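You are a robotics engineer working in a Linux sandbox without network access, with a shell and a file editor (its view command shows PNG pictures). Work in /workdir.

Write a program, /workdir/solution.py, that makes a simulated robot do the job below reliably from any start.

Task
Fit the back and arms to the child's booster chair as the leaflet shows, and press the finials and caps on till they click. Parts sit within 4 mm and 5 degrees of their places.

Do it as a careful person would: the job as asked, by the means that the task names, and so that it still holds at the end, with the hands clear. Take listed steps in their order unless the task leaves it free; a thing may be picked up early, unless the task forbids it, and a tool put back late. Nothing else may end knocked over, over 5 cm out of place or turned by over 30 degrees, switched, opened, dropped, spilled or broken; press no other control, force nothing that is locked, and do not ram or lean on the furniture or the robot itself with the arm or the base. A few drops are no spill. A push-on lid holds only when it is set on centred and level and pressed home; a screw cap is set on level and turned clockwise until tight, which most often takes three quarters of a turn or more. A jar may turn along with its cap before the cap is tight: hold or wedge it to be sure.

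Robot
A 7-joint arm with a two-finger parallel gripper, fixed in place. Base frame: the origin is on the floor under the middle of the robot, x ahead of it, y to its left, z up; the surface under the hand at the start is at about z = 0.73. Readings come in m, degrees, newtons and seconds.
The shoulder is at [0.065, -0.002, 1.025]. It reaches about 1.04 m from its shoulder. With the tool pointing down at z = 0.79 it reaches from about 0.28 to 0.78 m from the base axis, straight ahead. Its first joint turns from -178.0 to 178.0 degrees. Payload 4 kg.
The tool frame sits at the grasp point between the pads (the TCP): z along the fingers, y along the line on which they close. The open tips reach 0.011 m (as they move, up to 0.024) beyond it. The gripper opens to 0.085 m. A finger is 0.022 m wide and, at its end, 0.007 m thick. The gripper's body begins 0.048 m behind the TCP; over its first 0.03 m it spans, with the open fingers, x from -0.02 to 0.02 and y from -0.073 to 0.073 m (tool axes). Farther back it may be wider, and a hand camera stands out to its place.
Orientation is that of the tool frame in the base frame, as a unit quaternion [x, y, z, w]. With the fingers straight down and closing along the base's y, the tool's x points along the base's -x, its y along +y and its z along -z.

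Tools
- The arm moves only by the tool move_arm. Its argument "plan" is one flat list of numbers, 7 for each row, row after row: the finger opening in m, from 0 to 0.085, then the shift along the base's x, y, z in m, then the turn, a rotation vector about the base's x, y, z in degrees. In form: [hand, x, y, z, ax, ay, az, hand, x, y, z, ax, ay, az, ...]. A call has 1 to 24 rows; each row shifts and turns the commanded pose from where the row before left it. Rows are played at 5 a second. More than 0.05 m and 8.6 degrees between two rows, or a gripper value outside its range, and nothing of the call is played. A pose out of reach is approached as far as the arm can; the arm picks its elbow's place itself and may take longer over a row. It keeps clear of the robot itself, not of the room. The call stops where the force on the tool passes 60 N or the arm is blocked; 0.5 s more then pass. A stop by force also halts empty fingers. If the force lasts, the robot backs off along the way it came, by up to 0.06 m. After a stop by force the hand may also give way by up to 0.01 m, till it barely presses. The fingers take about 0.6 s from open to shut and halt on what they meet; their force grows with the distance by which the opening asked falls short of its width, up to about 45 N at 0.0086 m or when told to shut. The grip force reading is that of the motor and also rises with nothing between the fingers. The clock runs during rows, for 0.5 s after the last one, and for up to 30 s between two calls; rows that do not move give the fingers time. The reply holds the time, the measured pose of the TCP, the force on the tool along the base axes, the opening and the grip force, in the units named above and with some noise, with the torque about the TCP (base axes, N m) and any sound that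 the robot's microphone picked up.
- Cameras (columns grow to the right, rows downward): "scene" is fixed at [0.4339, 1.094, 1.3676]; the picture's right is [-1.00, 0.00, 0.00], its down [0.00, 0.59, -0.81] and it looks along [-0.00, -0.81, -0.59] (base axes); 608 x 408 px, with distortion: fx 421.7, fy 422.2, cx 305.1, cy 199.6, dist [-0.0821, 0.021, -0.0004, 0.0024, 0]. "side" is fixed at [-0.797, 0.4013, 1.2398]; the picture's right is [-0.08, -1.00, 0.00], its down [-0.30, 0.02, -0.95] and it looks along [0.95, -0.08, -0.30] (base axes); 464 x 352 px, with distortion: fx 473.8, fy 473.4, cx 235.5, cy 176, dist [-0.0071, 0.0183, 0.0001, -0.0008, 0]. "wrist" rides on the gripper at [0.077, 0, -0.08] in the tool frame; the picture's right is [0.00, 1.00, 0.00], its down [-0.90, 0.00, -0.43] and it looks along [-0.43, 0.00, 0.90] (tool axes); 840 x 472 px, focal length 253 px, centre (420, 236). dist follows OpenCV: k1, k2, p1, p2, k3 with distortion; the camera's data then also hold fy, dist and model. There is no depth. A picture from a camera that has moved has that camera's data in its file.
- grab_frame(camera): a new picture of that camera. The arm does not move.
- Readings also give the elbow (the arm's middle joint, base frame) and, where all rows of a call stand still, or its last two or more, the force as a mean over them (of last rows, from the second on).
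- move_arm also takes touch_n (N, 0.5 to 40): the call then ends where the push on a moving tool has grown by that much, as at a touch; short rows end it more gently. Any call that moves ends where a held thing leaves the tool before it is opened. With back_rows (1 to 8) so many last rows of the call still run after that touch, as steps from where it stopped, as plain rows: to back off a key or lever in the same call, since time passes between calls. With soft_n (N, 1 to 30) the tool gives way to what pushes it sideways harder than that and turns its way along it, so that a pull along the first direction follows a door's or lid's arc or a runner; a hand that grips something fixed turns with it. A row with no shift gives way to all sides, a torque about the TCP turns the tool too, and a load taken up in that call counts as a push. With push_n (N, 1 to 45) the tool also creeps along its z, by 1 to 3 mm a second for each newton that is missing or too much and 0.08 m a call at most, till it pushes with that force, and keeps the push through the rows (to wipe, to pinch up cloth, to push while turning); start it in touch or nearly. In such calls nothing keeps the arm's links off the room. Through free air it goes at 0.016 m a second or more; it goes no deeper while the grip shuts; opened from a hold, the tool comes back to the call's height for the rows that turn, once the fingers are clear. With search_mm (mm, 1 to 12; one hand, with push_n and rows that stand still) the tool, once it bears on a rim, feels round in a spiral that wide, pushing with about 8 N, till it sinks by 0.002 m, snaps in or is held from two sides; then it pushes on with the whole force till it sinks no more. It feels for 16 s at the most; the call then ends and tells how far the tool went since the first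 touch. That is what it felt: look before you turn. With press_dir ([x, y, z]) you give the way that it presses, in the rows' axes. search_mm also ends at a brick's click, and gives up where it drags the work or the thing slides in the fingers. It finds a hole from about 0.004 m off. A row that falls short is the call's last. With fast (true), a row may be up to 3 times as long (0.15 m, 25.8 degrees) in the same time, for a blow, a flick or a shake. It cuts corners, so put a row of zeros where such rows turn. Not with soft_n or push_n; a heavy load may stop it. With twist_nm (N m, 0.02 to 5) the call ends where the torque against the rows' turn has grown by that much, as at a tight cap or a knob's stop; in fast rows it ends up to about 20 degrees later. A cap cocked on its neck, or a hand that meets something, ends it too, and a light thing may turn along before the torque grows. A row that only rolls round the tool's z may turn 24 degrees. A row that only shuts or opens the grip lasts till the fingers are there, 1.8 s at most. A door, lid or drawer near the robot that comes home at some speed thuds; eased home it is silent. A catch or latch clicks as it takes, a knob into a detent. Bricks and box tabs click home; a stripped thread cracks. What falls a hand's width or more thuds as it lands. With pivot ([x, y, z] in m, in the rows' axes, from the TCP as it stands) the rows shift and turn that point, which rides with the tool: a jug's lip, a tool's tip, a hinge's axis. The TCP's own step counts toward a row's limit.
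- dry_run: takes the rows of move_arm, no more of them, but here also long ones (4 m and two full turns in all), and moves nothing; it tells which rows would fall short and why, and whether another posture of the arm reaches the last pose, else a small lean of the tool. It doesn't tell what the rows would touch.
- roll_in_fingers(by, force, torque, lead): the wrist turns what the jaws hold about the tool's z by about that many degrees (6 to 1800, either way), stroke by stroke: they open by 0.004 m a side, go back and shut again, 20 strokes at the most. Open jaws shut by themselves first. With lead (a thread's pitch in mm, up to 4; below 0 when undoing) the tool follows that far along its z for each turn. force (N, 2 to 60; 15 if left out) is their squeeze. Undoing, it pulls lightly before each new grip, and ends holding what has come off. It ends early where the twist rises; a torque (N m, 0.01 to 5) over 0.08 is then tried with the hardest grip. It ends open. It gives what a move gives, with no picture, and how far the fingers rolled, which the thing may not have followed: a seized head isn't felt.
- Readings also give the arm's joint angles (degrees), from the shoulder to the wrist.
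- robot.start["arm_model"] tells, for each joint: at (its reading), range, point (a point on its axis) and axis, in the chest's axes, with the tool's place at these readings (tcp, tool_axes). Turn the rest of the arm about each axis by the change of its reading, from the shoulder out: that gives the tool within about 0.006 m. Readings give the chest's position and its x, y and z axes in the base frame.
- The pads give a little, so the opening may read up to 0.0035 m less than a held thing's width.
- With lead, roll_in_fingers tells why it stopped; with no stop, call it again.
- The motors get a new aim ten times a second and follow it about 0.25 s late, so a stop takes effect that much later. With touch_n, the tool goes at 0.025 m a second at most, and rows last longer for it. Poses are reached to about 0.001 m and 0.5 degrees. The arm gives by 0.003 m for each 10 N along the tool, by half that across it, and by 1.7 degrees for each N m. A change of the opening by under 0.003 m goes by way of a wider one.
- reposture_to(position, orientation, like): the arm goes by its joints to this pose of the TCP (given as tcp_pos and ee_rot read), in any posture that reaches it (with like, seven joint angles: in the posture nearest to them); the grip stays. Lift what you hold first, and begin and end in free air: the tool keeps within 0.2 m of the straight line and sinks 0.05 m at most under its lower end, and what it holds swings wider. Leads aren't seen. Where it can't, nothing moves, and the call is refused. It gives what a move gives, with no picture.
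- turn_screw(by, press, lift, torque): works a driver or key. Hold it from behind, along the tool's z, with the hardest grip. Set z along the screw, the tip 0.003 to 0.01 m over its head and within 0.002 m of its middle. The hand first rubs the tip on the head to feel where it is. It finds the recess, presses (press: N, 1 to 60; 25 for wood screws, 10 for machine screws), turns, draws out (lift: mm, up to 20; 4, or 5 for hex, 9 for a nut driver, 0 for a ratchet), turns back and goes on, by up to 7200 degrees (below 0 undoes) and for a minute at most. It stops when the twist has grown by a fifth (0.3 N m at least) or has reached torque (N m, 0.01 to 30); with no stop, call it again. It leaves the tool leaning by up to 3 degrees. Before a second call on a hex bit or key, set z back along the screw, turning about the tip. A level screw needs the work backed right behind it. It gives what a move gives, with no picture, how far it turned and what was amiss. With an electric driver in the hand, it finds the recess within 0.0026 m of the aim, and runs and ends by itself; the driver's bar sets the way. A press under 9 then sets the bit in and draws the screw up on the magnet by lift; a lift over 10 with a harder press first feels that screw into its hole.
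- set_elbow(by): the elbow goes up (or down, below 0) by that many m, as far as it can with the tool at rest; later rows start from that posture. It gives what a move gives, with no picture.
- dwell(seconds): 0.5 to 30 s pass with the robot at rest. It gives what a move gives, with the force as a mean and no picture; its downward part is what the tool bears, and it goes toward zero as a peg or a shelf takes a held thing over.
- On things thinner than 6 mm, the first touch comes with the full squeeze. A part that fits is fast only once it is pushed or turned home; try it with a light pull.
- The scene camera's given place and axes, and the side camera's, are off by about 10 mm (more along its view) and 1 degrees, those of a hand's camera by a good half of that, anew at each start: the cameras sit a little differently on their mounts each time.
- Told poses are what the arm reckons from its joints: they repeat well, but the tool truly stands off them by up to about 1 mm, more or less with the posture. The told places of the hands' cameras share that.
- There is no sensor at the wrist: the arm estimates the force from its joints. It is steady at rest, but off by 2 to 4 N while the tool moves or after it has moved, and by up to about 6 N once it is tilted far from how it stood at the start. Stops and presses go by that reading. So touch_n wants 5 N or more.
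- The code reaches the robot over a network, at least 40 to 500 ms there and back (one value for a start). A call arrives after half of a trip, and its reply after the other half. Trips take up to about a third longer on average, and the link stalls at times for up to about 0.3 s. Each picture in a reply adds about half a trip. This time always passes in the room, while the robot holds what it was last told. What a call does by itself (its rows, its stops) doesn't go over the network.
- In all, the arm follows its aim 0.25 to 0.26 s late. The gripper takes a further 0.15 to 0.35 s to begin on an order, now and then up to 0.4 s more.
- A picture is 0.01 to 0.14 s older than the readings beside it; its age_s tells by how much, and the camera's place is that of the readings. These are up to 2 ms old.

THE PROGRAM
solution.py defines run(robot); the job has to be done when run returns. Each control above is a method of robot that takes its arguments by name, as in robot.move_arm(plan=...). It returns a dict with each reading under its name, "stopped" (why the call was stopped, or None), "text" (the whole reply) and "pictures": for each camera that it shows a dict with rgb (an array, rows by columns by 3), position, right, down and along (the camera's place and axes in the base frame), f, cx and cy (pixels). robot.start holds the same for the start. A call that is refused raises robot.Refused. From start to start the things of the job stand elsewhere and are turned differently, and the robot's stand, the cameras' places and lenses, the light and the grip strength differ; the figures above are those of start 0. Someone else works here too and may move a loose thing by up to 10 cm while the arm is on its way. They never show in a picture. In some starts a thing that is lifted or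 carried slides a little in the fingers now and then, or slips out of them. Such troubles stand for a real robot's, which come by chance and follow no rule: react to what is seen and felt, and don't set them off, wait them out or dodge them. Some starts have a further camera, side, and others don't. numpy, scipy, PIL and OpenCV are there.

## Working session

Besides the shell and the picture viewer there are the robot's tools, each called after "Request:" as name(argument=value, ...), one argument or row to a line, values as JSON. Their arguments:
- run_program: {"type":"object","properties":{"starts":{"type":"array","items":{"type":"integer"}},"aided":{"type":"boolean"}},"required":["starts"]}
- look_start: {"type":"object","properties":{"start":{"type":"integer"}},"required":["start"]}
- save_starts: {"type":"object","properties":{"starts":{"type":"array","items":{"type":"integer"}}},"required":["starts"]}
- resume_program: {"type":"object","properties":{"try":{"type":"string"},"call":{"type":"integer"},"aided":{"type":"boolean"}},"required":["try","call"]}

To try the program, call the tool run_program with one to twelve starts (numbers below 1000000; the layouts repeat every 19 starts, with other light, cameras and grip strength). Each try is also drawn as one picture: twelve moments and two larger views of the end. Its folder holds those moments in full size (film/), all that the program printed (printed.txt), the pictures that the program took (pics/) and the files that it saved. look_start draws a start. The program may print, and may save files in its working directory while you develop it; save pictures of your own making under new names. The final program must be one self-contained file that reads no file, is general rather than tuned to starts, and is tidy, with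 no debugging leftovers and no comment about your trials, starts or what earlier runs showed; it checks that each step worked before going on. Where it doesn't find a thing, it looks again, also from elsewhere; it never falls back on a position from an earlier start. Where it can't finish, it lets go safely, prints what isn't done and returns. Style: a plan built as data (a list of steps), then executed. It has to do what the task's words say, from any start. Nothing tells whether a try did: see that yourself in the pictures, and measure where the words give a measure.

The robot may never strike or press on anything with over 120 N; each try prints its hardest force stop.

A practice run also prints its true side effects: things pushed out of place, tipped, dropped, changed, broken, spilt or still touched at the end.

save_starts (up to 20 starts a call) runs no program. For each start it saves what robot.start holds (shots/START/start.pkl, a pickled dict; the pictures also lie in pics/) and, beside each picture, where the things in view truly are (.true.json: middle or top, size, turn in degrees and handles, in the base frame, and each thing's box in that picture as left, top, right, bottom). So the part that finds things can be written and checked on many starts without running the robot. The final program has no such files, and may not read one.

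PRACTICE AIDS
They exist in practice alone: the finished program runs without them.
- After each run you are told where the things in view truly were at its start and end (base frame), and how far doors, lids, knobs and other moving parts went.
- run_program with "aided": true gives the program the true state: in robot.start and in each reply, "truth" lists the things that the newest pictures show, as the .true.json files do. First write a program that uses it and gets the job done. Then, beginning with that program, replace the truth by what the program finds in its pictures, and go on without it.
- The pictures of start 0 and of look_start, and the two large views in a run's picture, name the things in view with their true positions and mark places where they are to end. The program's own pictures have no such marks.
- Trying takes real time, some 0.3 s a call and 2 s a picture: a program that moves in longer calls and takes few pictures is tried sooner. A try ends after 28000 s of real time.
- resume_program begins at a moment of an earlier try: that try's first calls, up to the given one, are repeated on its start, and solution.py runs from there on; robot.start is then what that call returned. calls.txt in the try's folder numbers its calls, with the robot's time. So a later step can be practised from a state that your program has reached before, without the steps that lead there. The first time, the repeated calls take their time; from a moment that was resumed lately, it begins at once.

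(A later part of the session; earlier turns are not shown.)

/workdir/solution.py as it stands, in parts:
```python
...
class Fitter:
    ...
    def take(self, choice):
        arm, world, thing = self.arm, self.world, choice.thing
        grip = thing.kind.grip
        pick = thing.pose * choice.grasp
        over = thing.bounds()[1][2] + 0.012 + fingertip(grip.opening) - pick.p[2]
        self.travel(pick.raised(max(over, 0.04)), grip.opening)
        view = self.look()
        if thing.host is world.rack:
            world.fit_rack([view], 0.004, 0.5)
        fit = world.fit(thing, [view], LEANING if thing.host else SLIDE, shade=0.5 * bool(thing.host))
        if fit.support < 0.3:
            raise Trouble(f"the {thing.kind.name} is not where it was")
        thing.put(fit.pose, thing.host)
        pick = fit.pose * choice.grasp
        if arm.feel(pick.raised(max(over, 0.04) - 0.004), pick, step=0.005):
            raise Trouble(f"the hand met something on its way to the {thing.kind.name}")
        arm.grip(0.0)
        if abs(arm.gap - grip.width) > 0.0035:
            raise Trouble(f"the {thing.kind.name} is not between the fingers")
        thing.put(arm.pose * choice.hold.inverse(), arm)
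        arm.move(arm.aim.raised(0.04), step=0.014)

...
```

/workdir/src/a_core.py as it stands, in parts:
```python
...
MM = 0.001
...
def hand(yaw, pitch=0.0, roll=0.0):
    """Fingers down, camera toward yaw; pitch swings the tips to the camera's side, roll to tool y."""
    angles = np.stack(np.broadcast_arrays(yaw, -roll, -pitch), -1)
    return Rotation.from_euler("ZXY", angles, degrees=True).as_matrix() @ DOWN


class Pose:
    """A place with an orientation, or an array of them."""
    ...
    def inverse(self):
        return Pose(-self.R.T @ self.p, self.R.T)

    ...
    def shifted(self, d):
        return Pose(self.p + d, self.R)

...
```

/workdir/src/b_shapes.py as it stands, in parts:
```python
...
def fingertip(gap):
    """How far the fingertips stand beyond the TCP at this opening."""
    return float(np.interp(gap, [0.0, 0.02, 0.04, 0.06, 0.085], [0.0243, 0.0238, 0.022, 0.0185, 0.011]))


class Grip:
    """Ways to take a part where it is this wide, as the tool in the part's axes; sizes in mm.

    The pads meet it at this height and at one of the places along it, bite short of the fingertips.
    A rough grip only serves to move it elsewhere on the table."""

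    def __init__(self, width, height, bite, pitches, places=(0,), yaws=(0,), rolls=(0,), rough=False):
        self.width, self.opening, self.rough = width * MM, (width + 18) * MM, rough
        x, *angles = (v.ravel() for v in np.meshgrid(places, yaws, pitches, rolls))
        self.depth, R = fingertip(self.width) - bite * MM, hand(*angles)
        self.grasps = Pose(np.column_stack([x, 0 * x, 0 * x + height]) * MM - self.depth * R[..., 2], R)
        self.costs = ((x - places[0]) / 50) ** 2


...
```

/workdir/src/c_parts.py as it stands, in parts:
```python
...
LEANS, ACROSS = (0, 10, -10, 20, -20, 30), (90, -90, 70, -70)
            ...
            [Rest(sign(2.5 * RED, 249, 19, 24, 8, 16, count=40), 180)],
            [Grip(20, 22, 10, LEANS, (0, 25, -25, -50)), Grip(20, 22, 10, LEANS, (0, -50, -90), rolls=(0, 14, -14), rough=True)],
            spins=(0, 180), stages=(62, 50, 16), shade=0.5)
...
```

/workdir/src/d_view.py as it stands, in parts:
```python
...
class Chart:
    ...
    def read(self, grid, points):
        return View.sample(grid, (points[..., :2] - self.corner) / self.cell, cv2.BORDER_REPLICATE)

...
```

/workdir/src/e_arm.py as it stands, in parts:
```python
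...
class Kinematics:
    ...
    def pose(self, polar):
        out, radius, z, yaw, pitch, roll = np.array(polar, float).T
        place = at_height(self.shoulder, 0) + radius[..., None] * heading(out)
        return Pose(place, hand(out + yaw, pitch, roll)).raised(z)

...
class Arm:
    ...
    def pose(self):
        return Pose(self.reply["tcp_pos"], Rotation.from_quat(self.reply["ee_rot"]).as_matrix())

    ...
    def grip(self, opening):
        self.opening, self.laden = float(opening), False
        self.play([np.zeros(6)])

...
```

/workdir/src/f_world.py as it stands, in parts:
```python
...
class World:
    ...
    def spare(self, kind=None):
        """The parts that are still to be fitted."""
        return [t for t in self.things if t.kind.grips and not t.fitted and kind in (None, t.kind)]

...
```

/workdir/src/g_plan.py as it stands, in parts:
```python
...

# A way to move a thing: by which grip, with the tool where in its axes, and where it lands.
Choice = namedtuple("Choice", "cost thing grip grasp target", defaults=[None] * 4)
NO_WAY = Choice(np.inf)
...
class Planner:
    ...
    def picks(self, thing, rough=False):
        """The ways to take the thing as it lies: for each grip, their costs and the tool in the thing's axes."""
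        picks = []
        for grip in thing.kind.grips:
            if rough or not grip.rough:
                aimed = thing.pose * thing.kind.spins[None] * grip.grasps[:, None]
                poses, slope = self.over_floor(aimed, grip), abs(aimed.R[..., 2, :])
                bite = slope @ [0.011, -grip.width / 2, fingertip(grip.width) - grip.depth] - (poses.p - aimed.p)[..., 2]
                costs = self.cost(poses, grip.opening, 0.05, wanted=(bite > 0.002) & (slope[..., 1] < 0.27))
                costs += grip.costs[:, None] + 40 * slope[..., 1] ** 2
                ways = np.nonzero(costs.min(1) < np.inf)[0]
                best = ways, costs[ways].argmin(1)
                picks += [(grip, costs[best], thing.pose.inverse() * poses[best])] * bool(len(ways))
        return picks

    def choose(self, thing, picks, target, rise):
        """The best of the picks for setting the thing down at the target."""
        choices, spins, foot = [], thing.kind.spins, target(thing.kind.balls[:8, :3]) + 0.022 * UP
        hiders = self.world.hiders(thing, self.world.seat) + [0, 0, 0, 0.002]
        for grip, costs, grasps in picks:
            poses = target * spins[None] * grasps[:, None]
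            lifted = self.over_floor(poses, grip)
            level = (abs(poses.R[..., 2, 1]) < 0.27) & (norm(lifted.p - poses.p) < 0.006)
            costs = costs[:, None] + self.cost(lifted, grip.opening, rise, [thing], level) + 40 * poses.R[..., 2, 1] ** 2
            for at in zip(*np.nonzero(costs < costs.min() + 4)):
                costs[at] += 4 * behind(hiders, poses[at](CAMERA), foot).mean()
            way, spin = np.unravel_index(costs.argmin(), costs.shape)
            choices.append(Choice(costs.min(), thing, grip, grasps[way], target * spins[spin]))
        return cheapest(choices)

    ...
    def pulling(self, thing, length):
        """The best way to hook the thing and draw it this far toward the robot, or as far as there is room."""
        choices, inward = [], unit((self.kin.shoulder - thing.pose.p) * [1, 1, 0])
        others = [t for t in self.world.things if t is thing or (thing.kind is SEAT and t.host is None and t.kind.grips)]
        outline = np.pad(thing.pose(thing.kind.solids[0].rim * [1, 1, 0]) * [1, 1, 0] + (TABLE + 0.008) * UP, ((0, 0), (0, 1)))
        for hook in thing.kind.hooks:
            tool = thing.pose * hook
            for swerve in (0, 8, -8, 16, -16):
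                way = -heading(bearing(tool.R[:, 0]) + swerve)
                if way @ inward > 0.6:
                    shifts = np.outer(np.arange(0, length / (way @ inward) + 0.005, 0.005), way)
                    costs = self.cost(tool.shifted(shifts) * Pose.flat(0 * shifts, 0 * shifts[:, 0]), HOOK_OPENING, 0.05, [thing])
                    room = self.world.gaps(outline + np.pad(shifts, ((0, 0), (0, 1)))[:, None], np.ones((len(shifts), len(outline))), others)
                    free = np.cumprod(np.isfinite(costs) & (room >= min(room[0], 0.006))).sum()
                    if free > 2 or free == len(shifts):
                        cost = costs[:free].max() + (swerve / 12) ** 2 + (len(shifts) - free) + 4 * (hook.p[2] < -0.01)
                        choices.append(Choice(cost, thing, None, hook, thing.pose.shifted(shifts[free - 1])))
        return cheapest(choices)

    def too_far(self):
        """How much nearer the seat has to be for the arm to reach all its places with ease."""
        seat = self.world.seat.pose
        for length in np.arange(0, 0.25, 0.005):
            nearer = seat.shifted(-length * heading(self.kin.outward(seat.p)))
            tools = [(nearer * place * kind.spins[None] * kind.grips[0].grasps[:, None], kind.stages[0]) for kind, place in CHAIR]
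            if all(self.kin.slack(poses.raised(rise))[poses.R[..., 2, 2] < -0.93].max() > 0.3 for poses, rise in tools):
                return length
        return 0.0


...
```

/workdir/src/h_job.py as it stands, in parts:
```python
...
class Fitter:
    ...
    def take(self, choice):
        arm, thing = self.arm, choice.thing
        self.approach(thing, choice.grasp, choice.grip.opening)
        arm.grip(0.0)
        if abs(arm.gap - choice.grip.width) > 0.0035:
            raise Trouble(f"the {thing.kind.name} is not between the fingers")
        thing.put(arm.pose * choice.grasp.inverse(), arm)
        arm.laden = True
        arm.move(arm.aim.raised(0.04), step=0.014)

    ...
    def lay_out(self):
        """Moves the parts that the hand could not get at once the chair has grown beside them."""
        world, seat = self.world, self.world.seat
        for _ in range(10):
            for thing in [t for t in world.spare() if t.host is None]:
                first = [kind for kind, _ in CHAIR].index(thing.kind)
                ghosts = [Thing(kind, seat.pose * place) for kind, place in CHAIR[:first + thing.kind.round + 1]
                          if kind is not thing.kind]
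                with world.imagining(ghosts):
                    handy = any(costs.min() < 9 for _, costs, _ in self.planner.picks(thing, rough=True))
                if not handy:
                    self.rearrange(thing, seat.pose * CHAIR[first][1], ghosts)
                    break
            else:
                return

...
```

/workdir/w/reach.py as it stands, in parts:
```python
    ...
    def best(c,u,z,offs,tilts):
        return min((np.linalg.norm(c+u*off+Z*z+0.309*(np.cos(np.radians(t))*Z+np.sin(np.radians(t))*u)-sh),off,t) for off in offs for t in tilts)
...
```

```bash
            target = self.check_seat(view) * place
            self.check_held(view, target.p[2] + 0.002)
            target = target.shifted(turn([0, 0, bearing(arm.aim.R[:, 1]) + 90]) @ [*PECKS[misses], 0])
            over = self.tool_for(target.raised(held.pose.p[2] - target.p[2] if misses else stages[stage]))
            touched = arm.feel(over, over, self.tool_for(target.raised(stages[stage + 1])))
            lift = held.pose.p[2] - target.p[2]
            if lift < (0.01 if held.kind in PEGS else 0.006):
                return
            if touched:
                misses += 1
                if held.kind in PEGS and lift > stages[-2]:
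                    held.put(held.pose.raised(stages[-2] - 0.004 - lift), arm)
                    stage = len(stages) - 2
                arm.move(arm.aim.raised(0.004))
            else:
                stage += 1
        raise Trouble(f"the {held.kind.name} does not go into its place")

    def press(self, thing):
        arm, clicks = self.arm, self.arm.clicks
        for newtons in (15.0, 25.0, 38.0) if thing.kind in KNOBS else (10.0,):
            arm.feel(arm.aim.raised(-0.012), newtons=newtons, step=0.002)
            if arm.clicks > clicks:
                break

    def verify(self, thing, place):
        view = self.look()
        target = self.check_seat(view) * place
        thing.put(Pose(target.p, target.R if thing.kind.round else thing.pose.R), self.world.seat)
        fit = self.world.fit(thing, [view], np.array([0.002, 0.002, 0.003, 2, 2, 2]), 0.004, shade=thing.kind.shade)
        thing.fitted = True
        return fit

    def fit(self, kind, place):
        """Fetches a part of this kind and fits it at its place on the seat."""
        world, seat = self.world, self.world.seat
        for _ in range(5):
            if not world.spare(kind):
                raise Trouble(f"no {kind.name} was found")
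            choice = cheapest(self.planner.direct(thing, seat.pose * place) for thing in world.spare(kind))
            if choice.cost < 20:
                break
            self.rearrange(min(world.spare(kind), key=lambda thing: apart(thing.pose.p, self.kin.shoulder)), seat.pose * place)
        else:
            raise Trouble(f"there is no way to bring the {kind.name} to its place")
        self.take(choice)
        thing = choice.thing
        self.travel(choice.target.raised(kind.stages[0]) * thing.place.inverse())
        self.lower(seat.pose.inverse() * choice.target)
        self.press(thing)
        self.let_go(seat)
        self.verify(thing, place)

    def recover(self):
        """Empties and frees the hand after some trouble, and takes stock anew."""
        arm, held = self.arm, self.held
        if held and arm.gap > 0.003:
            raise Trouble("the hand is not free")
        if held:
            self.world.things.remove(held)
        arm.grip(arm.opening if arm.opening else arm.gap + 0.018)
        arm.move(arm.aim.raised(np.clip(0.85 - arm.aim.p[2], 0.0, 0.06)), step=0.02)
        self.search()


Step = namedtuple("Step", "words action arguments", defaults=[()])
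PLAN = [Step("find the parts", Fitter.survey),
        Step("draw the seat within reach", Fitter.draw_seat_near),
        Step("lay the parts out within reach", Fitter.lay_out),
        *[Step(f"fit the {kind.name} at {place.p[0] / MM:.0f} mm", Fitter.fit, (kind, place)) for kind, place in CHAIR]]


def attempt(fitter, step):
    for tries_left in (2, 1, 0):
        try:
            return step.action(fitter, *step.arguments)
        except Trouble as trouble:
            print(f"Trying to {step.words}: {trouble}.")
            if not tries_left:
                raise
            fitter.recover()


def run(robot):
    fitter = Fitter(robot)
    for step in PLAN:
        attempt(fitter, step)
E
python3 - <<'E'
f='/workdir/w/tail.py'; s=open(f).read()
s=s.replace("    w.pegs = [t for t in w.things if t.kind in (BACK_POST, ARM_POST, SPINDLE)]\n","    job.arm.laden = job.held is not None\n")
s=s.replace("'pull', 'put_aside', 'search', 'recover', 'inspect', 'prepare'","'pull', 'rearrange', 'search', 'recover', 'inspect', 'draw_seat_near', 'lay_out', 'set_down'")
s=s.replace("PLAN[Dev.step][0].__get__(job) and getattr(job, PLAN[Dev.step][0].__name__)(*PLAN[Dev.step][1:])","attempt(job, PLAN[Dev.step]._replace(action=getattr(Fitter, PLAN[Dev.step].action.__name__)))")
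s=s.replace("if isinstance(x, Choice) else '' if isinstance(x, (Pose, View)) else x","if isinstance(x, Choice) else '' if isinstance(x, (Pose, View, list)) else x")
s=s.replace("""    return fit
Fitter.check_held""","""    T = Dev.pics[-1]['truth']
    if T and (S := [u for u in T if 'seat' in u['name']]):
        c = t.pose((t.kind.balls[:, :3].min(0) + t.kind.balls[:, :3].max(0)) / 2); off = self.world.seat.pose.p - 0.017 * UP - S[0]['centre']
        u = min(T, key=lambda u: norm(u['centre'] + off - c)); dlog('       true-held', mm((u['centre'] + off - c) @ pads.R), 'tilt', u['tilt'])
    return fit
Fitter.check_held""")
open(f,'w').write(s)
f='/workdir/w/lib.py'; s=open(f).read()
s=s.replace("    W.pegs=W.guests(W.rack)\n","").replace("    W.pegs=[t for t in W.things if t.kind in (BACK_POST,ARM_POST,SPINDLE)]\n","")
open(f,'w').write(s)
E
cat > w/plan_t.py <<'E'
from lib import *
from maps import wmap
class Sim(Fitter):
    def __init__(s,W,K):
        s.world,s.kin,s.planner=W,K,Planner(W,K); s.log=[]
    def take(s,c): s.log.append(f'take {c.thing.kind.name} {c.cost:.0f} {np.round(s.kin.polar(c.thing.pose*c.grasp)[[3,4,5]])}')
    def set_down(s,c): c.thing.put(c.target)
    def pull(s,c):
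        s.log.append(f'pull {c.thing.kind.name} {norm(c.target.p-c.thing.pose.p)*1000:.0f} pitch {s.kin.polar(c.thing.pose*c.grasp)[4]:.0f} z{c.grasp.p[2]*1000:.0f} c{c.cost:.1f}'); c.thing.put(c.target)
    def fit(s,kind,place):
        W=s.world
        for _ in range(5):
            c=cheapest(s.planner.direct(t,W.seat.pose*place) for t in W.spare(kind))
            if c.cost<20: break
            s.rearrange(min(W.spare(kind),key=lambda t:apart(t.pose.p,s.kin.shoulder)),W.seat.pose*place)
        s.costs.append(round(float(c.cost),1)); c.thing.put(c.target,W.seat); c.thing.fitted=True
if __name__=='__main__':
  ims=[]
  for n in [int(a) for a in sys.argv[1:]] or SV:
    W,K=world_of(n); S=Sim(W,K); S.costs=[]; t=time.time()
    try:
        S.draw_seat_near(); S.lay_out(); ims.append(wmap(W,K,title=str(n))); t1=time.time()-t
        for k,p in CHAIR: S.fit(k,p)
    except Trouble as e: S.log.append('!!'+str(e)); t1=0
    print(n,f'{t1:.0f}s {time.time()-t:.0f}s',S.costs,'; '.join(S.log),flush=True)
  ims+=[ims[0]*0]*(-len(ims)%4)
  cv2.imwrite('/workdir/w/o.png',np.vstack([np.hstack(ims[i:i+4]) for i in range(0,len(ims),4)]))
E
cd w; python3 plan_t.py
```

```text
12 3s 6s [0.3, 0.3, 0.0, 0.0, 3.3, 2.4, 0.0, 0.0, 0.0, 1.2, 0.0, 0.6, 0.3, 0.0, 0.4, 0.4] pull armrest 35 pitch 28 z21 c15.6; take armrest 9 [-69.  30.  -0.]
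13 5s 9s [0.0, 0.0, 0.0, 0.0, 1.5, 3.0, 0.0, 0.0, 0.0, 0.0, 1.2, 1.1, 0.0, 0.4, 0.0, 0.1] take finial 0 [-6. -0. -0.]; take cap 0 [-7. -0. -0.]; pull seat 120 pitch 16 z19 c0.4; take crest rail 8 [37.  0. 14.]
7 5s 7s [0.4, 1.1, 0.0, 0.0, 0.9, 1.6, 0.0, 0.1, 0.2, 1.5, 1.5, 2.6, 0.7, 1.6, 0.0, 0.3] take finial 1 [ 6. -0. -0.]; take cap 1 [  6. -10.  -0.]; pull seat 105 pitch 12 z19 c0.2
8 1s 3s [0.3, 0.3, 0.0, 0.0, 1.4, 9.7, 0.0, 0.2, 0.2, 0.5, 0.3, 1.2, 0.3, 0.0, 0.0, 0.3] 
9 1s 5s [0.0, 0.0, 0.0, 0.0, 0.9, 4.3, 0.0, 0.2, 0.2, 0.4, 0.4, 1.1, 0.1, 1.1, 0.0, 0.3] take crest rail 7 [22. -0. 14.]
11 1s 4s [0.1, 0.0, 0.0, 0.0, 0.9, 5.8, 0.0, 0.1, 0.1, 0.6, 0.3, 3.5, 0.3, 0.0, 0.0, 0.0] take finial 0 [-19.  -0.  -0.]
14 2s 4s [0.3, 0.3, 0.0, 0.0, 2.0, 3.4, 0.0, 0.2, 0.2, 0.5, 0.4, 1.1, 0.1, 0.0, 0.0, 0.1] pull armrest 60 pitch 20 z20 c9.6Traceback (most recent call last):
  File "/workdir/w/plan_t.py", line 23, in <module>
    for k,p in CHAIR: S.fit(k,p)
                      ~~~~~^^^^^
  File "/workdir/w/plan_t.py", line 15, in fit
    s.rearrange(min(W.spare(kind),key=lambda t:apart(t.pose.p,s.kin.shoulder)),W.seat.pose*place)
                ~~~^^^^^^^^^^^^^^^^^^^^^^^^^^^^^^^^^^^^^^^^^^^^^^^^^^^^^^^^^^^
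ValueError: min() iterable argument is empty
```

```bash
cd /workdir; cat > w/ed.py <<'E'
def sub(f,a,b,n=1):
    f='/workdir/'+f; s=open(f).read(); assert s.count(a)>=1,(f,a); open(f,'w').write(s.replace(a,b) if n==0 else s.replace(a,b,n))
def cut(f,a,b,new):
    f='/workdir/'+f; s=open(f).read(); i=s.index(a); j=s.index(b,i) if b else len(s); open(f,'w').write(s[:i]+new+s[j:])
A,B,C,D,E,F,G,H=['src/'+n+'.py' for n in 'a_core b_shapes c_parts d_view e_arm f_world g_plan h_job'.split()]
E
cd w; python3 - <<'X'
from ed import *
sub(B,'''        x, *angles = (v.ravel() for v in np.meshgrid(places, yaws, pitches, rolls))
        self.depth, R = fingertip(self.width) - bite * MM, hand(*angles)
        self.grasps = Pose(np.column_stack([x, 0 * x, 0 * x + height]) * MM - self.depth * R[..., 2], R)
''','''        x, yaw, pitch, roll = (v.ravel() for v in np.meshgrid(places, yaws, pitches, rolls))
        self.depth, points = fingertip(self.width) - bite * MM, np.column_stack([x, 0 * x, 0 * x + height]) * MM
        self.grasps, self.holds = (Pose(points - self.depth * R[..., 2], R) for R in (hand(yaw, pitch, roll), hand(yaw, pitch)))
''')
sub(B,'''    A rough grip only serves''','''    After a rolled grasp it turns flat to the pads, which gives the hold. A rough grip only serves''')
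sub(C,"[Grip(20, 22, 10, LEANS, (0, 25, -25, -50)), Grip(20, 22, 10, LEANS, (0, -50, -90), rolls=(0, 14, -14), rough=True)]","[Grip(20, 22, 10, LEANS, (0, 25, -25, -50), rolls=(0, 14, -14)), Grip(20, 22, 10, LEANS, (-70, -100), rough=True)]")
sub(G,'''by which grip, with the tool where in its axes, and where it lands.
Choice = namedtuple("Choice", "cost thing grip grasp target", defaults=[None] * 4)''','''where it lands, and the tool in its axes before and after the fingers shut.
Choice = namedtuple("Choice", "cost thing target grasp hold grip", defaults=[None] * 5)''')
sub(G,'''                best = ways, costs[ways].argmin(1)
                picks += [(grip, costs[best], thing.pose.inverse() * poses[best])] * bool(len(ways))
''','''                best = ways, costs[ways].argmin(1)
                grasps = thing.pose.inverse() * poses[best]
                holds = thing.kind.spins[best[1]] * grip.holds[ways]
                holds = holds.shifted((poses.p - aimed.p)[best] @ thing.pose.R)
                picks += [(grip, costs[best], grasps, holds)] * bool(len(ways))
''')
sub(G,'''        for grip, costs, grasps in picks:
            poses = target * spins[None] * grasps[:, None]''','''        for grip, costs, grasps, holds in picks:
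            poses = target * spins[None] * holds[:, None]''')
sub(G,"Choice(costs.min(), thing, grip, grasps[way], target * spins[spin])","Choice(costs.min(), thing, target * spins[spin], grasps[way], holds[way], grip)")
sub(G,"Choice(cost, thing, None, hook, thing.pose.shifted(shifts[free - 1]))","Choice(cost, thing, thing.pose.shifted(shifts[free - 1]), hook)")
sub(G,"kind.grips[0].grasps[:, None]","kind.grips[0].holds[:, None]")
sub(H,"arm.pose * choice.grasp.inverse()","arm.pose * choice.hold.inverse()")
sub(H,"for _, costs, _ in self.planner.picks","for _, costs, *_ in self.planner.picks")
sub('w/plan_t.py',"        W=s.world\n","        W=s.world\n        if not W.spare(kind): return\n")
X
python3 plan_t.py 13 9 15 16 2 5 17
```

```text
13 6s 9s [0.0, 0.0, 0.0, 0.0, 1.5, 3.0, 0.0, 0.0, 0.0, 0.0, 1.2, 4.7, 0.0, 0.4, 0.0, 0.1] take finial 0 [-6. -0. -0.]; take cap 0 [-7. -0. -0.]; pull seat 120 pitch 16 z19 c0.4
9 1s 4s [0.0, 0.0, 0.0, 0.0, 0.9, 4.3, 0.0, 0.2, 0.2, 0.4, 0.4, 4.7, 0.1, 1.1, 0.0, 0.3] 
15 4s 6s [0.3, 0.3, 0.2, 0.0, 2.3, 3.5, 0.0, 0.0, 0.0, 1.3, 0.0, 0.6, 0.5, 0.2, 1.1] take finial 1 [ 7. -0. -0.]; pull seat 125 pitch 24 z20 c0.9
16 0s 3s [] take finial 1 [ 1. -0. -0.]; pull seat 25 pitch -0 z17 c0.0; pull armrest 90 pitch 24 z20 c3.8; !!there is no way to take the armrest
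2 1s 4s [0.3, 0.1, 0.0, 0.0, 1.3, 1.1, 0.0, 0.2, 0.2, 1.1, 0.3, 1.5, 1.2, 0.7, 0.0, 0.7] take armrest 3 [-31.  20.  -0.]
5 8s 11s [1.1, 1.1, 0.0, 0.0, 1.5, 5.0, 0.0, 0.0, 0.0, 1.3, 0.8, 0.8, 0.3, 0.0, 0.0, 0.0] take finial 0 [-3. -0. -0.]; take finial 0 [19. -0. -0.]; take cap 0 [ 4. -0. -0.]; pull seat 180 pitch 24 z20 c1.8
17 5s 7s [0.3, 0.3, 0.0, 0.0, 1.9, 4.8, 0.0, 0.0, 0.0, 1.2, 0.0, 0.6, 0.3, 0.0, 0.0, 0.7] take finial 1 [ 6. -0. -0.]; take cap 0 [-3. -0. -0.]; pull seat 100 pitch 12 z19 c0.2
```

View /workdir/w/o.png

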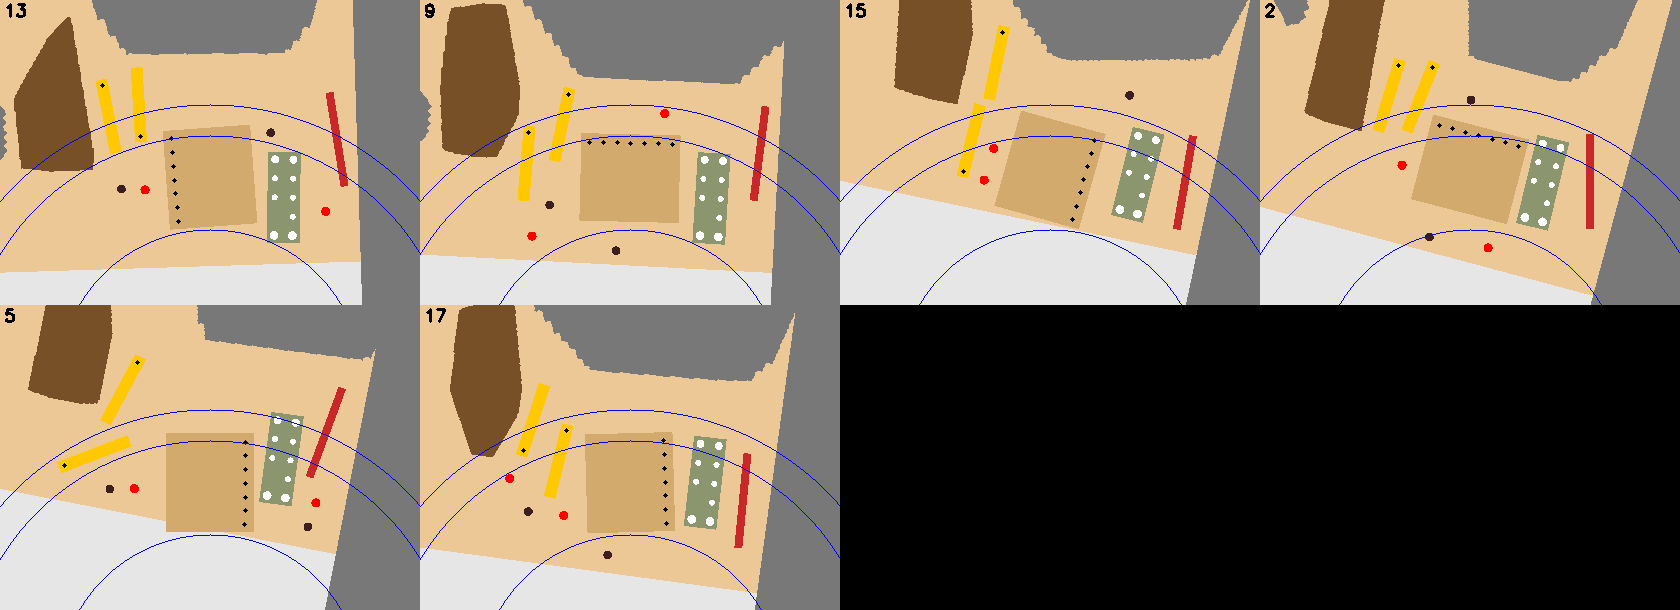

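```bash
cd /workdir && ls -la . src w && wc -l src/*.py w/*.py && cat src/a_core.py src/b_shapes.py
```

```text
.:
total 100
drwxr-xr-x  8 agent agent  4096 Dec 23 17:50 .
drwxr-xr-x 22 root  root   4096 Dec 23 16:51 ..
drwxr-xr-x  2 agent agent  4096 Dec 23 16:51 pics
drwxr-xr-x 37 agent agent  4096 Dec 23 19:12 runs
drwxr-xr-x 21 agent agent  4096 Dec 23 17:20 shots
-rw-r--r--  1 agent agent 65349 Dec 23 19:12 solution.py
drwxr-xr-x  2 agent agent  4096 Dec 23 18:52 src
drwxr-xr-x  3 agent agent  4096 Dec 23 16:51 start0
drwxr-xr-x  4 agent agent  4096 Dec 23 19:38 w

src:
total 100
drwxr-xr-x 2 agent agent  4096 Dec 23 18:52 .
drwxr-xr-x 8 agent agent  4096 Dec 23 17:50 ..
-rw-r--r-- 1 agent agent  4137 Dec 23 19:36 a_core.py
-rw-r--r-- 1 agent agent  9502 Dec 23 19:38 b_shapes.py
-rw-r--r-- 1 agent agent  4530 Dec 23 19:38 c_parts.py
-rw-r--r-- 1 agent agent 10602 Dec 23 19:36 d_view.py
-rw-r--r-- 1 agent agent  6068 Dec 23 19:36 e_arm.py
-rw-r--r-- 1 agent agent 12372 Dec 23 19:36 f_world.py
-rw-r--r-- 1 agent agent 12254 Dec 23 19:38 g_plan.py
-rw-r--r-- 1 agent agent 15028 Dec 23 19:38 h_job.py

w:
total 38116
drwxr-xr-x 4 agent agent     4096 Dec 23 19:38 .
drwxr-xr-x 8 agent agent     4096 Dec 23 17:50 ..
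-rw-r--r-- 1 agent agent  1599405 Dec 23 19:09 a.png
-rw-r--r-- 1 agent agent   643120 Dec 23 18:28 b.png
-rw-r--r-- 1 agent agent     2931 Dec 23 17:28 ba0.py
-rw-r--r-- 1 agent agent     1611 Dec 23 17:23 base0.py
-rwxr-xr-x 1 agent agent      322 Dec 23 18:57 build.sh
-rw-r--r-- 1 agent agent     1155 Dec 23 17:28 cam.py
-rw-r--r-- 1 agent agent      176 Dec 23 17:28 d0.npy
-rw-r--r-- 1 agent agent      402 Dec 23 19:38 ed.py
-rw-r--r-- 1 agent agent     1916 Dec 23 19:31 held_t.py
-rw-r--r-- 1 agent agent     1982 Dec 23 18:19 hm.py
-rw-r--r-- 1 agent agent     1985 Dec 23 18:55 kin_t.py
-rw-r--r-- 1 agent agent     3378 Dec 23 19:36 lib.py
-rw-r--r-- 1 agent agent  3662494 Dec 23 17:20 m_scene_0.png
-rw-r--r-- 1 agent agent   456747 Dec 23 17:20 m_scene_18.png
-rw-r--r-- 1 agent agent  3643050 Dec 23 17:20 m_scene_9.png
-rw-r--r-- 1 agent agent  3413700 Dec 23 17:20 m_wrist_0.png
-rw-r--r-- 1 agent agent  3516557 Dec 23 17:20 m_wrist_12.png
-rw-r--r-- 1 agent agent   590389 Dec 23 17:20 m_wrist_18.png
-rw-r--r-- 1 agent agent  3595894 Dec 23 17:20 m_wrist_6.png
-rw-r--r-- 1 agent agent     1504 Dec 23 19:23 maps.py
-rw-r--r-- 1 agent agent      375 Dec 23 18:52 mkworlds.py
-rw-r--r-- 1 agent agent      609 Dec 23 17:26 mont.py
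-rw-r--r-- 1 agent agent     1862 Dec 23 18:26 mounts.pkl
-rw-r--r-- 1 agent agent    78139 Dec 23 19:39 o.png
-rw-r--r-- 1 agent agent     1522 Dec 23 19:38 plan_t.py
-rw-r--r-- 1 agent agent     1342 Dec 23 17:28 reach.py
-rw-r--r-- 1 agent agent     1262 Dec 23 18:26 shapefit.py
drwxr-xr-x 2 agent agent     4096 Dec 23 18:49 src_old1
drwxr-xr-x 2 agent agent     4096 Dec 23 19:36 src_old2
-rw-r--r-- 1 agent agent     1250 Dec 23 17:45 survey.py
-rw-r--r-- 1 agent agent       36 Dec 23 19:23 t.py
-rw-r--r-- 1 agent agent     1474 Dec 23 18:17 t1.py
-rw-r--r-- 1 agent agent      651 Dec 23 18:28 t2.py
-rw-r--r-- 1 agent agent      772 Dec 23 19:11 t3.py
-rw-r--r-- 1 agent agent     6752 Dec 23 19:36 tail.py
-rw-r--r-- 1 agent agent      891 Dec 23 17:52 thelp.py
-rw-r--r-- 1 agent agent      879 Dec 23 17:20 truth.py
-rw-r--r-- 1 agent agent 17679582 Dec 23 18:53 worlds.pkl
   149 src/a_core.py
   183 src/b_shapes.py
    73 src/c_parts.py
   186 src/d_view.py
   127 src/e_arm.py
   250 src/f_world.py
   207 src/g_plan.py
   318 src/h_job.py
    47 w/ba0.py
    29 w/base0.py
    21 w/cam.py
     5 w/ed.py
    33 w/held_t.py
    36 w/hm.py
    28 w/kin_t.py
    59 w/lib.py
    24 w/maps.py
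     6 w/mkworlds.py
     9 w/mont.py
    28 w/plan_t.py
    16 w/reach.py
    29 w/shapefit.py
    22 w/survey.py
     2 w/t.py
    27 w/t1.py
    15 w/t2.py
    14 w/t3.py
   105 w/tail.py
    15 w/thelp.py
    14 w/truth.py
  2077 total
from collections import namedtuple
from contextlib import contextmanager

import cv2
import numpy as np
from scipy.spatial.transform import Rotation

UP = np.array([0.0, 0.0, 1.0])
DOWN = np.diag([1.0, -1.0, -1.0])
MM = 0.001


class Trouble(Exception):
    """A step did not work out."""


class Slipped(Trouble):
    """The part is no longer between the fingers."""


# --------------------------------------------------------------------------- geometry

def heading(degrees):
    a = np.radians(degrees)
    return np.stack([np.cos(a), np.sin(a), np.zeros_like(a)], -1)


def bearing(v):
    return np.degrees(np.arctan2(v[..., 1], v[..., 0]))


def wrap(degrees):
    return (degrees + 180.0) % 360.0 - 180.0


def norm(v):
    return np.linalg.norm(v, axis=-1)


def dot(a, b):
    return (a * b).sum(-1)


def unit(v):
    return v / np.maximum(norm(v), 1e-12)[..., None]


def apart(a, b):
    """Level distance between two places."""
    return norm(a[..., :2] - b[..., :2])


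def at_height(p, z):
    return np.array([p[0], p[1], z], float)


def turn(vector):
    """Rotation matrix of a rotation vector in degrees."""
    return cv2.Rodrigues(np.radians(np.asarray(vector, float)))[0]


def turn_between(a, b):
    """Rotation vector (degrees, base axes) that takes orientation a to b."""
    return Rotation.from_matrix(b @ a.T).as_rotvec(degrees=True)


def turn_onto(a, b):
    """The least rotation that takes direction a to direction b."""
    axis = np.cross(a, b)
    return turn(unit(axis) * np.degrees(np.arctan2(norm(axis), a @ b)))


def hand(yaw, pitch=0.0, roll=0.0):
    """Fingers down, camera toward yaw; pitch swings the tips to the camera's side, roll to tool y."""
    angles = np.stack(np.broadcast_arrays(yaw, -roll, -pitch), -1)
    return Rotation.from_euler("ZXY", angles, degrees=True).as_matrix() @ DOWN


class Pose:
    """A place with an orientation, or an array of them."""

    def __init__(self, p=(0, 0, 0), R=None):
        self.p = np.array(p, float)
        self.R = np.eye(3) if R is None else np.array(R, float)

    @classmethod
    def flat(cls, p, yaw):
        return cls(p, hand(np.asarray(yaw, float)) @ DOWN)

    @property
    def yaw(self):
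        return bearing(self.R[:, 0])

    @property
    def lean(self):
        return float(np.degrees(np.arccos(np.clip(self.R[2, 2], -1, 1))))

    def __call__(self, points):
        return np.asarray(points, float) @ self.R.T + self.p

    def __mul__(self, other):
        return Pose((self.R @ other.p[..., None])[..., 0] + self.p, self.R @ other.R)

    def __getitem__(self, index):
        return Pose(self.p[index], self.R[index])

    def inverse(self):
        return Pose(-self.R.T @ self.p, self.R.T)

    def local(self, points):
        return (np.asarray(points, float) - self.p) @ self.R

    def shifted(self, d):
        return Pose(self.p + d, self.R)

    def raised(self, dz):
        return self.shifted(np.multiply.outer(dz, UP))

    def nudged(self, d):
        """Moved by d[:3] (m) and turned by d[3:] (degrees), both in its own axes."""
        return self * Pose(d[:3], turn(d[3:6]))

    def turned(self, rotation, about):
        return Pose(about + rotation @ (self.p - about), rotation @ self.R)

    def carry(self, balls):
        """Balls (x, y, z, radius) given in this frame, in the outer one."""
        centres = balls[:, :3] @ self.R.swapaxes(-1, -2) + self.p[..., None, :]
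        return np.concatenate([centres, np.broadcast_to(balls[:, 3:], centres.shape[:-1] + (1,))], -1)


def gather(poses):
    return Pose([pose.p for pose in poses], [pose.R for pose in poses])


def rod(a, b, radius):
    """A row of balls from a to b."""
    count = int(np.ceil(norm(np.subtract(a, b)) / radius)) + 1
    return np.column_stack([np.linspace(a, b, count), np.full(count, radius)])


def behind(balls, eye, points):
    """Which of the points the balls hide from the eye."""
    to, rays = balls[:, :3] - eye, points - eye
    along = unit(rays) @ to.T
    grazing = np.sqrt(np.maximum(dot(to, to) - balls[:, 3] ** 2, 1e-9))
    return ((along > grazing) & (along < norm(rays)[..., None])).any(-1)


# --------------------------------------------------------------------------- shapes

# What sets a surface off from the table's wood, as weights of red, green and blue.
PALE, RED, LIGHT = np.array([-1.0, 0.0, 1.0]), np.array([1.0, -1.0, 0.0]), np.full(3, 0.5)
DARK = -LIGHT


def rim_edges(points, outward, eye):
    """Normals of the planes through the eye that touch a level rim at these points."""
    normals = unit(np.cross(np.cross(UP, outward), points - eye))
    return normals * np.sign((normals * outward).sum(1, keepdims=True))


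class Lathe:
    """A turned solid round z, from (height, radius) pairs in mm."""

    def __init__(self, tint, profile):
        self.tint = tint
        self.z, self.r = np.array(profile, float).T * MM
        heights = np.linspace(self.z[0] + 0.004, self.z[-1] - 0.004, int(np.ptp(self.z) / 0.006) + 1)
        self.balls = np.array([[0, 0, z, self.radius(z + np.linspace(-3, 3, 7) * MM).max()] for z in heights])

    def radius(self, z):
        return np.interp(z, self.z, self.r)

    def distance(self, p):
        side = np.hypot(p[..., 0], p[..., 1]) - self.radius(p[..., 2])
        end = np.maximum(self.z[0] - p[..., 2], p[..., 2] - self.z[-1])
        return np.where((side > 0) & (end > 0), np.hypot(side, end), np.maximum(side, end))

    def edges(self, eye):
        """Points and normals of the outline as seen from the eye."""
        z = np.arange(self.z[0] + 0.0005, self.z[-1], 0.0025)
        r = self.radius(z)
        slope = (self.radius(z + 1e-5) - r) / 1e-5
        cosine = (r + slope * (eye[2] - z)) / max(np.hypot(eye[0], eye[1]), 1e-6)
        z, r, slope, angle = (v[abs(cosine) < 1] for v in (z, r, slope, np.degrees(np.arccos(cosine.clip(-1, 1)))))
        points, normals = [], []
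        for side in (-1, 1):
            out = heading(bearing(eye) + side * angle)
            points.append(out * r[:, None] + np.outer(z, UP))
            normals.append(unit(out - np.outer(slope, UP)))
        out = heading(np.arange(0.0, 360.0, 15.0) + bearing(eye))
        for height, radius in zip(self.z, self.r):
            points.append(out * radius + height * UP)
            normals.append(rim_edges(points[-1], out, eye))
        points, normals = np.vstack(points), np.vstack(normals)
        beside = points + 0.00025 * normals
        along = unit(beside - eye)[:, None] * (0.1 * np.linspace(-1, 1, 61) ** 3)[:, None]
        outer = self.distance(beside[:, None] + along).min(1) > 0.00015
        return points[outer], normals[outer]


class Slab:
    """A board with round corners; sizes in mm. With solid, its sides are tinted like its top."""

    def __init__(self, tint, length, width, low, high, corner, middle=(0, 0), solid=False):
        self.tint, self.solid = tint, solid
        self.half = np.array([length, width, high - low]) * MM / 2
        self.middle = np.array([*middle, (low + high) / 2]) * MM
        core, points, outward = self.half[:2] - corner * MM, [], []
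        for quarter, signs in enumerate([(1, 1), (-1, 1), (-1, -1), (1, -1)]):
            a, b = np.r_[core * signs, 0], np.r_[core * (-signs[1], signs[0]), 0]
            straight = np.linspace(a, b, int(norm(a - b) / 0.004) + 2)
            points += [a] * 3 + list(straight)
            outward += list(heading(90.0 * quarter + np.r_[22, 45, 68, np.full(len(straight), 90)]))
        self.outward = np.array(outward)
        self.rim = np.array(points) + self.outward * corner * MM + self.middle
        radius = 1.2 * self.half.min()
        counts = np.maximum(np.round(self.half / radius * 1.3), 1).astype(int)
        steps = [np.linspace(-1, 1, n) * max(h - self.half.min(), 0) if h > radius else [0.0]
                 for h, n in zip(self.half, np.maximum(counts, 2))]
        grid = np.stack(np.meshgrid(*steps), -1).reshape(-1, 3) + self.middle
        self.balls = np.column_stack([grid, np.full(len(grid), radius)])

    def distance(self, p):
        out = abs(p - self.middle) - self.half
        return np.linalg.norm(np.maximum(out, 0), axis=-1) + np.minimum(out.max(-1), 0)

    def edges(self, eye):
        facing = ((eye - self.rim) * self.outward).sum(1) > 0
        above = np.sign(eye[2] - self.middle[2])
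        points = self.rim + np.outer(np.where(facing & self.solid, -above, above), UP) * self.half[2]
        return points, rim_edges(points, self.outward, eye)


class Hole:
    """The mouth of a hole in an upper face; sizes in mm."""
    tint = DARK

    def __init__(self, x, y, z, diameter):
        self.middle, self.radius = np.array([x, y, z]) * MM, diameter * MM / 2

    def edges(self, eye):
        out = heading(np.arange(0.0, 360.0, 15.0))[:24 * int(eye[2] > self.middle[2])]
        points = self.middle + self.radius * out
        return points, rim_edges(points, out, eye)


def sign(tint, length, width, z, inset, outset, middle=(0, 0), count=32):
    """What to search for: (inner point, outer point, tint) round an outline; sizes in mm."""
    slab = Slab(tint, length, width, z, z + 1, min(length, width) / 2 if length == width else 2, middle)
    way = np.r_[0, np.cumsum(np.linalg.norm(np.diff(slab.rim, axis=0), axis=1))]
    return [(slab.rim[i] - inset * MM * slab.outward[i], slab.rim[i] + outset * MM * slab.outward[i], tint)
            for i in np.searchsorted(way, (np.arange(count) + 0.5) / count * way[-1])]


# A way to lie on a level surface, and the signs by which it is found; they repeat after a turn by period.
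Rest = namedtuple("Rest", "signs period pose", defaults=[Pose()])


class Kind:
    """A part in its own axes: its shape, how it may lie and how it is handled.

    spins leave it alike; stages are the heights over its place (mm) at which it is lined up on its
    way down; shade is how much edges of any colour count when it is followed by eye."""

    def __init__(self, name, solids, marks=(), rests=(), grips=(), hooks=(), spins=range(0, 360, 15), stages=(), shade=0.0):
        self.name, self.solids, self.marks, self.rests, self.grips, self.hooks = name, solids, list(marks), rests, grips, hooks
        self.balls, self.round, self.shade = solids[0].balls, isinstance(solids[0], Lathe), shade
        self.spins, self.stages = Pose.flat(np.zeros((len(spins), 3)), spins), np.array(stages) * MM

    def distance(self, points):
        return np.min([solid.distance(points) for solid in self.solids], axis=0)

    def edges(self, eye):
        found = [(*piece.edges(eye), piece.tint) for piece in self.solids + self.marks if piece.tint is not None]
        return (np.vstack([f[0] for f in found]), np.vstack([f[1] for f in found]),
                np.vstack([np.tile(f[2], (len(f[0]), 1)) for f in found]))


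CAMERA = np.array([0.077, 0.0, -0.08])


def fingertip(gap):
    """How far the fingertips stand beyond the TCP at this opening."""
    return float(np.interp(gap, [0.0, 0.02, 0.04, 0.06, 0.085], [0.0243, 0.0238, 0.022, 0.0185, 0.011]))


class Grip:
    """Ways to take a part where it is this wide, as the tool in the part's axes; sizes in mm.

    The pads meet it at this height and at one of the places along it, bite short of the fingertips.
    After a rolled grasp it turns flat to the pads, which gives the hold. A rough grip only serves to move it elsewhere on the table."""

    def __init__(self, width, height, bite, pitches, places=(0,), yaws=(0,), rolls=(0,), rough=False):
        self.width, self.opening, self.rough = width * MM, (width + 18) * MM, rough
        x, yaw, pitch, roll = (v.ravel() for v in np.meshgrid(places, yaws, pitches, rolls))
        self.depth, points = fingertip(self.width) - bite * MM, np.column_stack([x, 0 * x, 0 * x + height]) * MM
        self.grasps, self.holds = (Pose(points - self.depth * R[..., 2], R) for R in (hand(yaw, pitch, roll), hand(yaw, pitch)))
        self.costs = ((x - places[0]) / 50) ** 2


HOOK_OPENING = 0.07


def hooks(slab, depth, yaws):
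    """Tool poses with both fingertips behind a side of the slab, depth (mm) below its top."""
    poses = []
    for yaw in yaws:
        for pitch in range(0, 45, 4):
            out = abs(heading(yaw)) @ slab.half + 0.008 + depth * MM * np.tan(np.radians(pitch))
            corner, R = slab.middle + out * heading(yaw) + (slab.half[2] - depth * MM) * UP, hand(yaw, pitch)
            poses.append(Pose(corner - R @ [-0.011, 0, fingertip(HOOK_OPENING)], R))
    return poses


def hand_balls(gap):
    """The gripper, its camera and the wrist as balls in the tool's axes."""
    tip, inner, shut = fingertip(gap), gap / 2, 1 - gap / 0.085
    balls = [rod((0, -0.016, -0.07), (0, 0.016, -0.07), 0.022), rod((0, 0, -0.108), (0, 0, -0.14), 0.041),
             rod((0, 0, -0.17), (0, 0, -0.31), 0.047), rod((0.056, -0.032, -0.15), (0.056, 0.032, -0.15), 0.02),
             [[-0.04, 0, -0.097, 0.027], [0.055, 0, -0.112, 0.012], [0.083, 0, -0.092, 0.023]]]
    for side in (-1, 1):
        knuckle = (0, side * (0.06 - 0.007 * shut), -0.088 + 0.024 * shut)
        balls += [rod((0, side * (inner + 0.021), tip - 0.049), knuckle, 0.012), rod(knuckle, (0, side * 0.03, -0.085), 0.012)]
        for x in (-1, 1):
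            balls += [rod((x * 0.007, side * (inner + 0.004), tip - 0.004), (x * 0.007, side * (inner + 0.004), tip - 0.02), 0.0042),
                      rod((x * 0.005, side * (inner + 0.008), tip - 0.026), (x * 0.005, side * (inner + 0.008), tip - 0.034), 0.008),
                      rod((x * 0.01, side * (inner + 0.011), tip - 0.043), (x * 0.01, side * 0.013, -0.075), 0.0095)]
    return np.vstack(balls)
```

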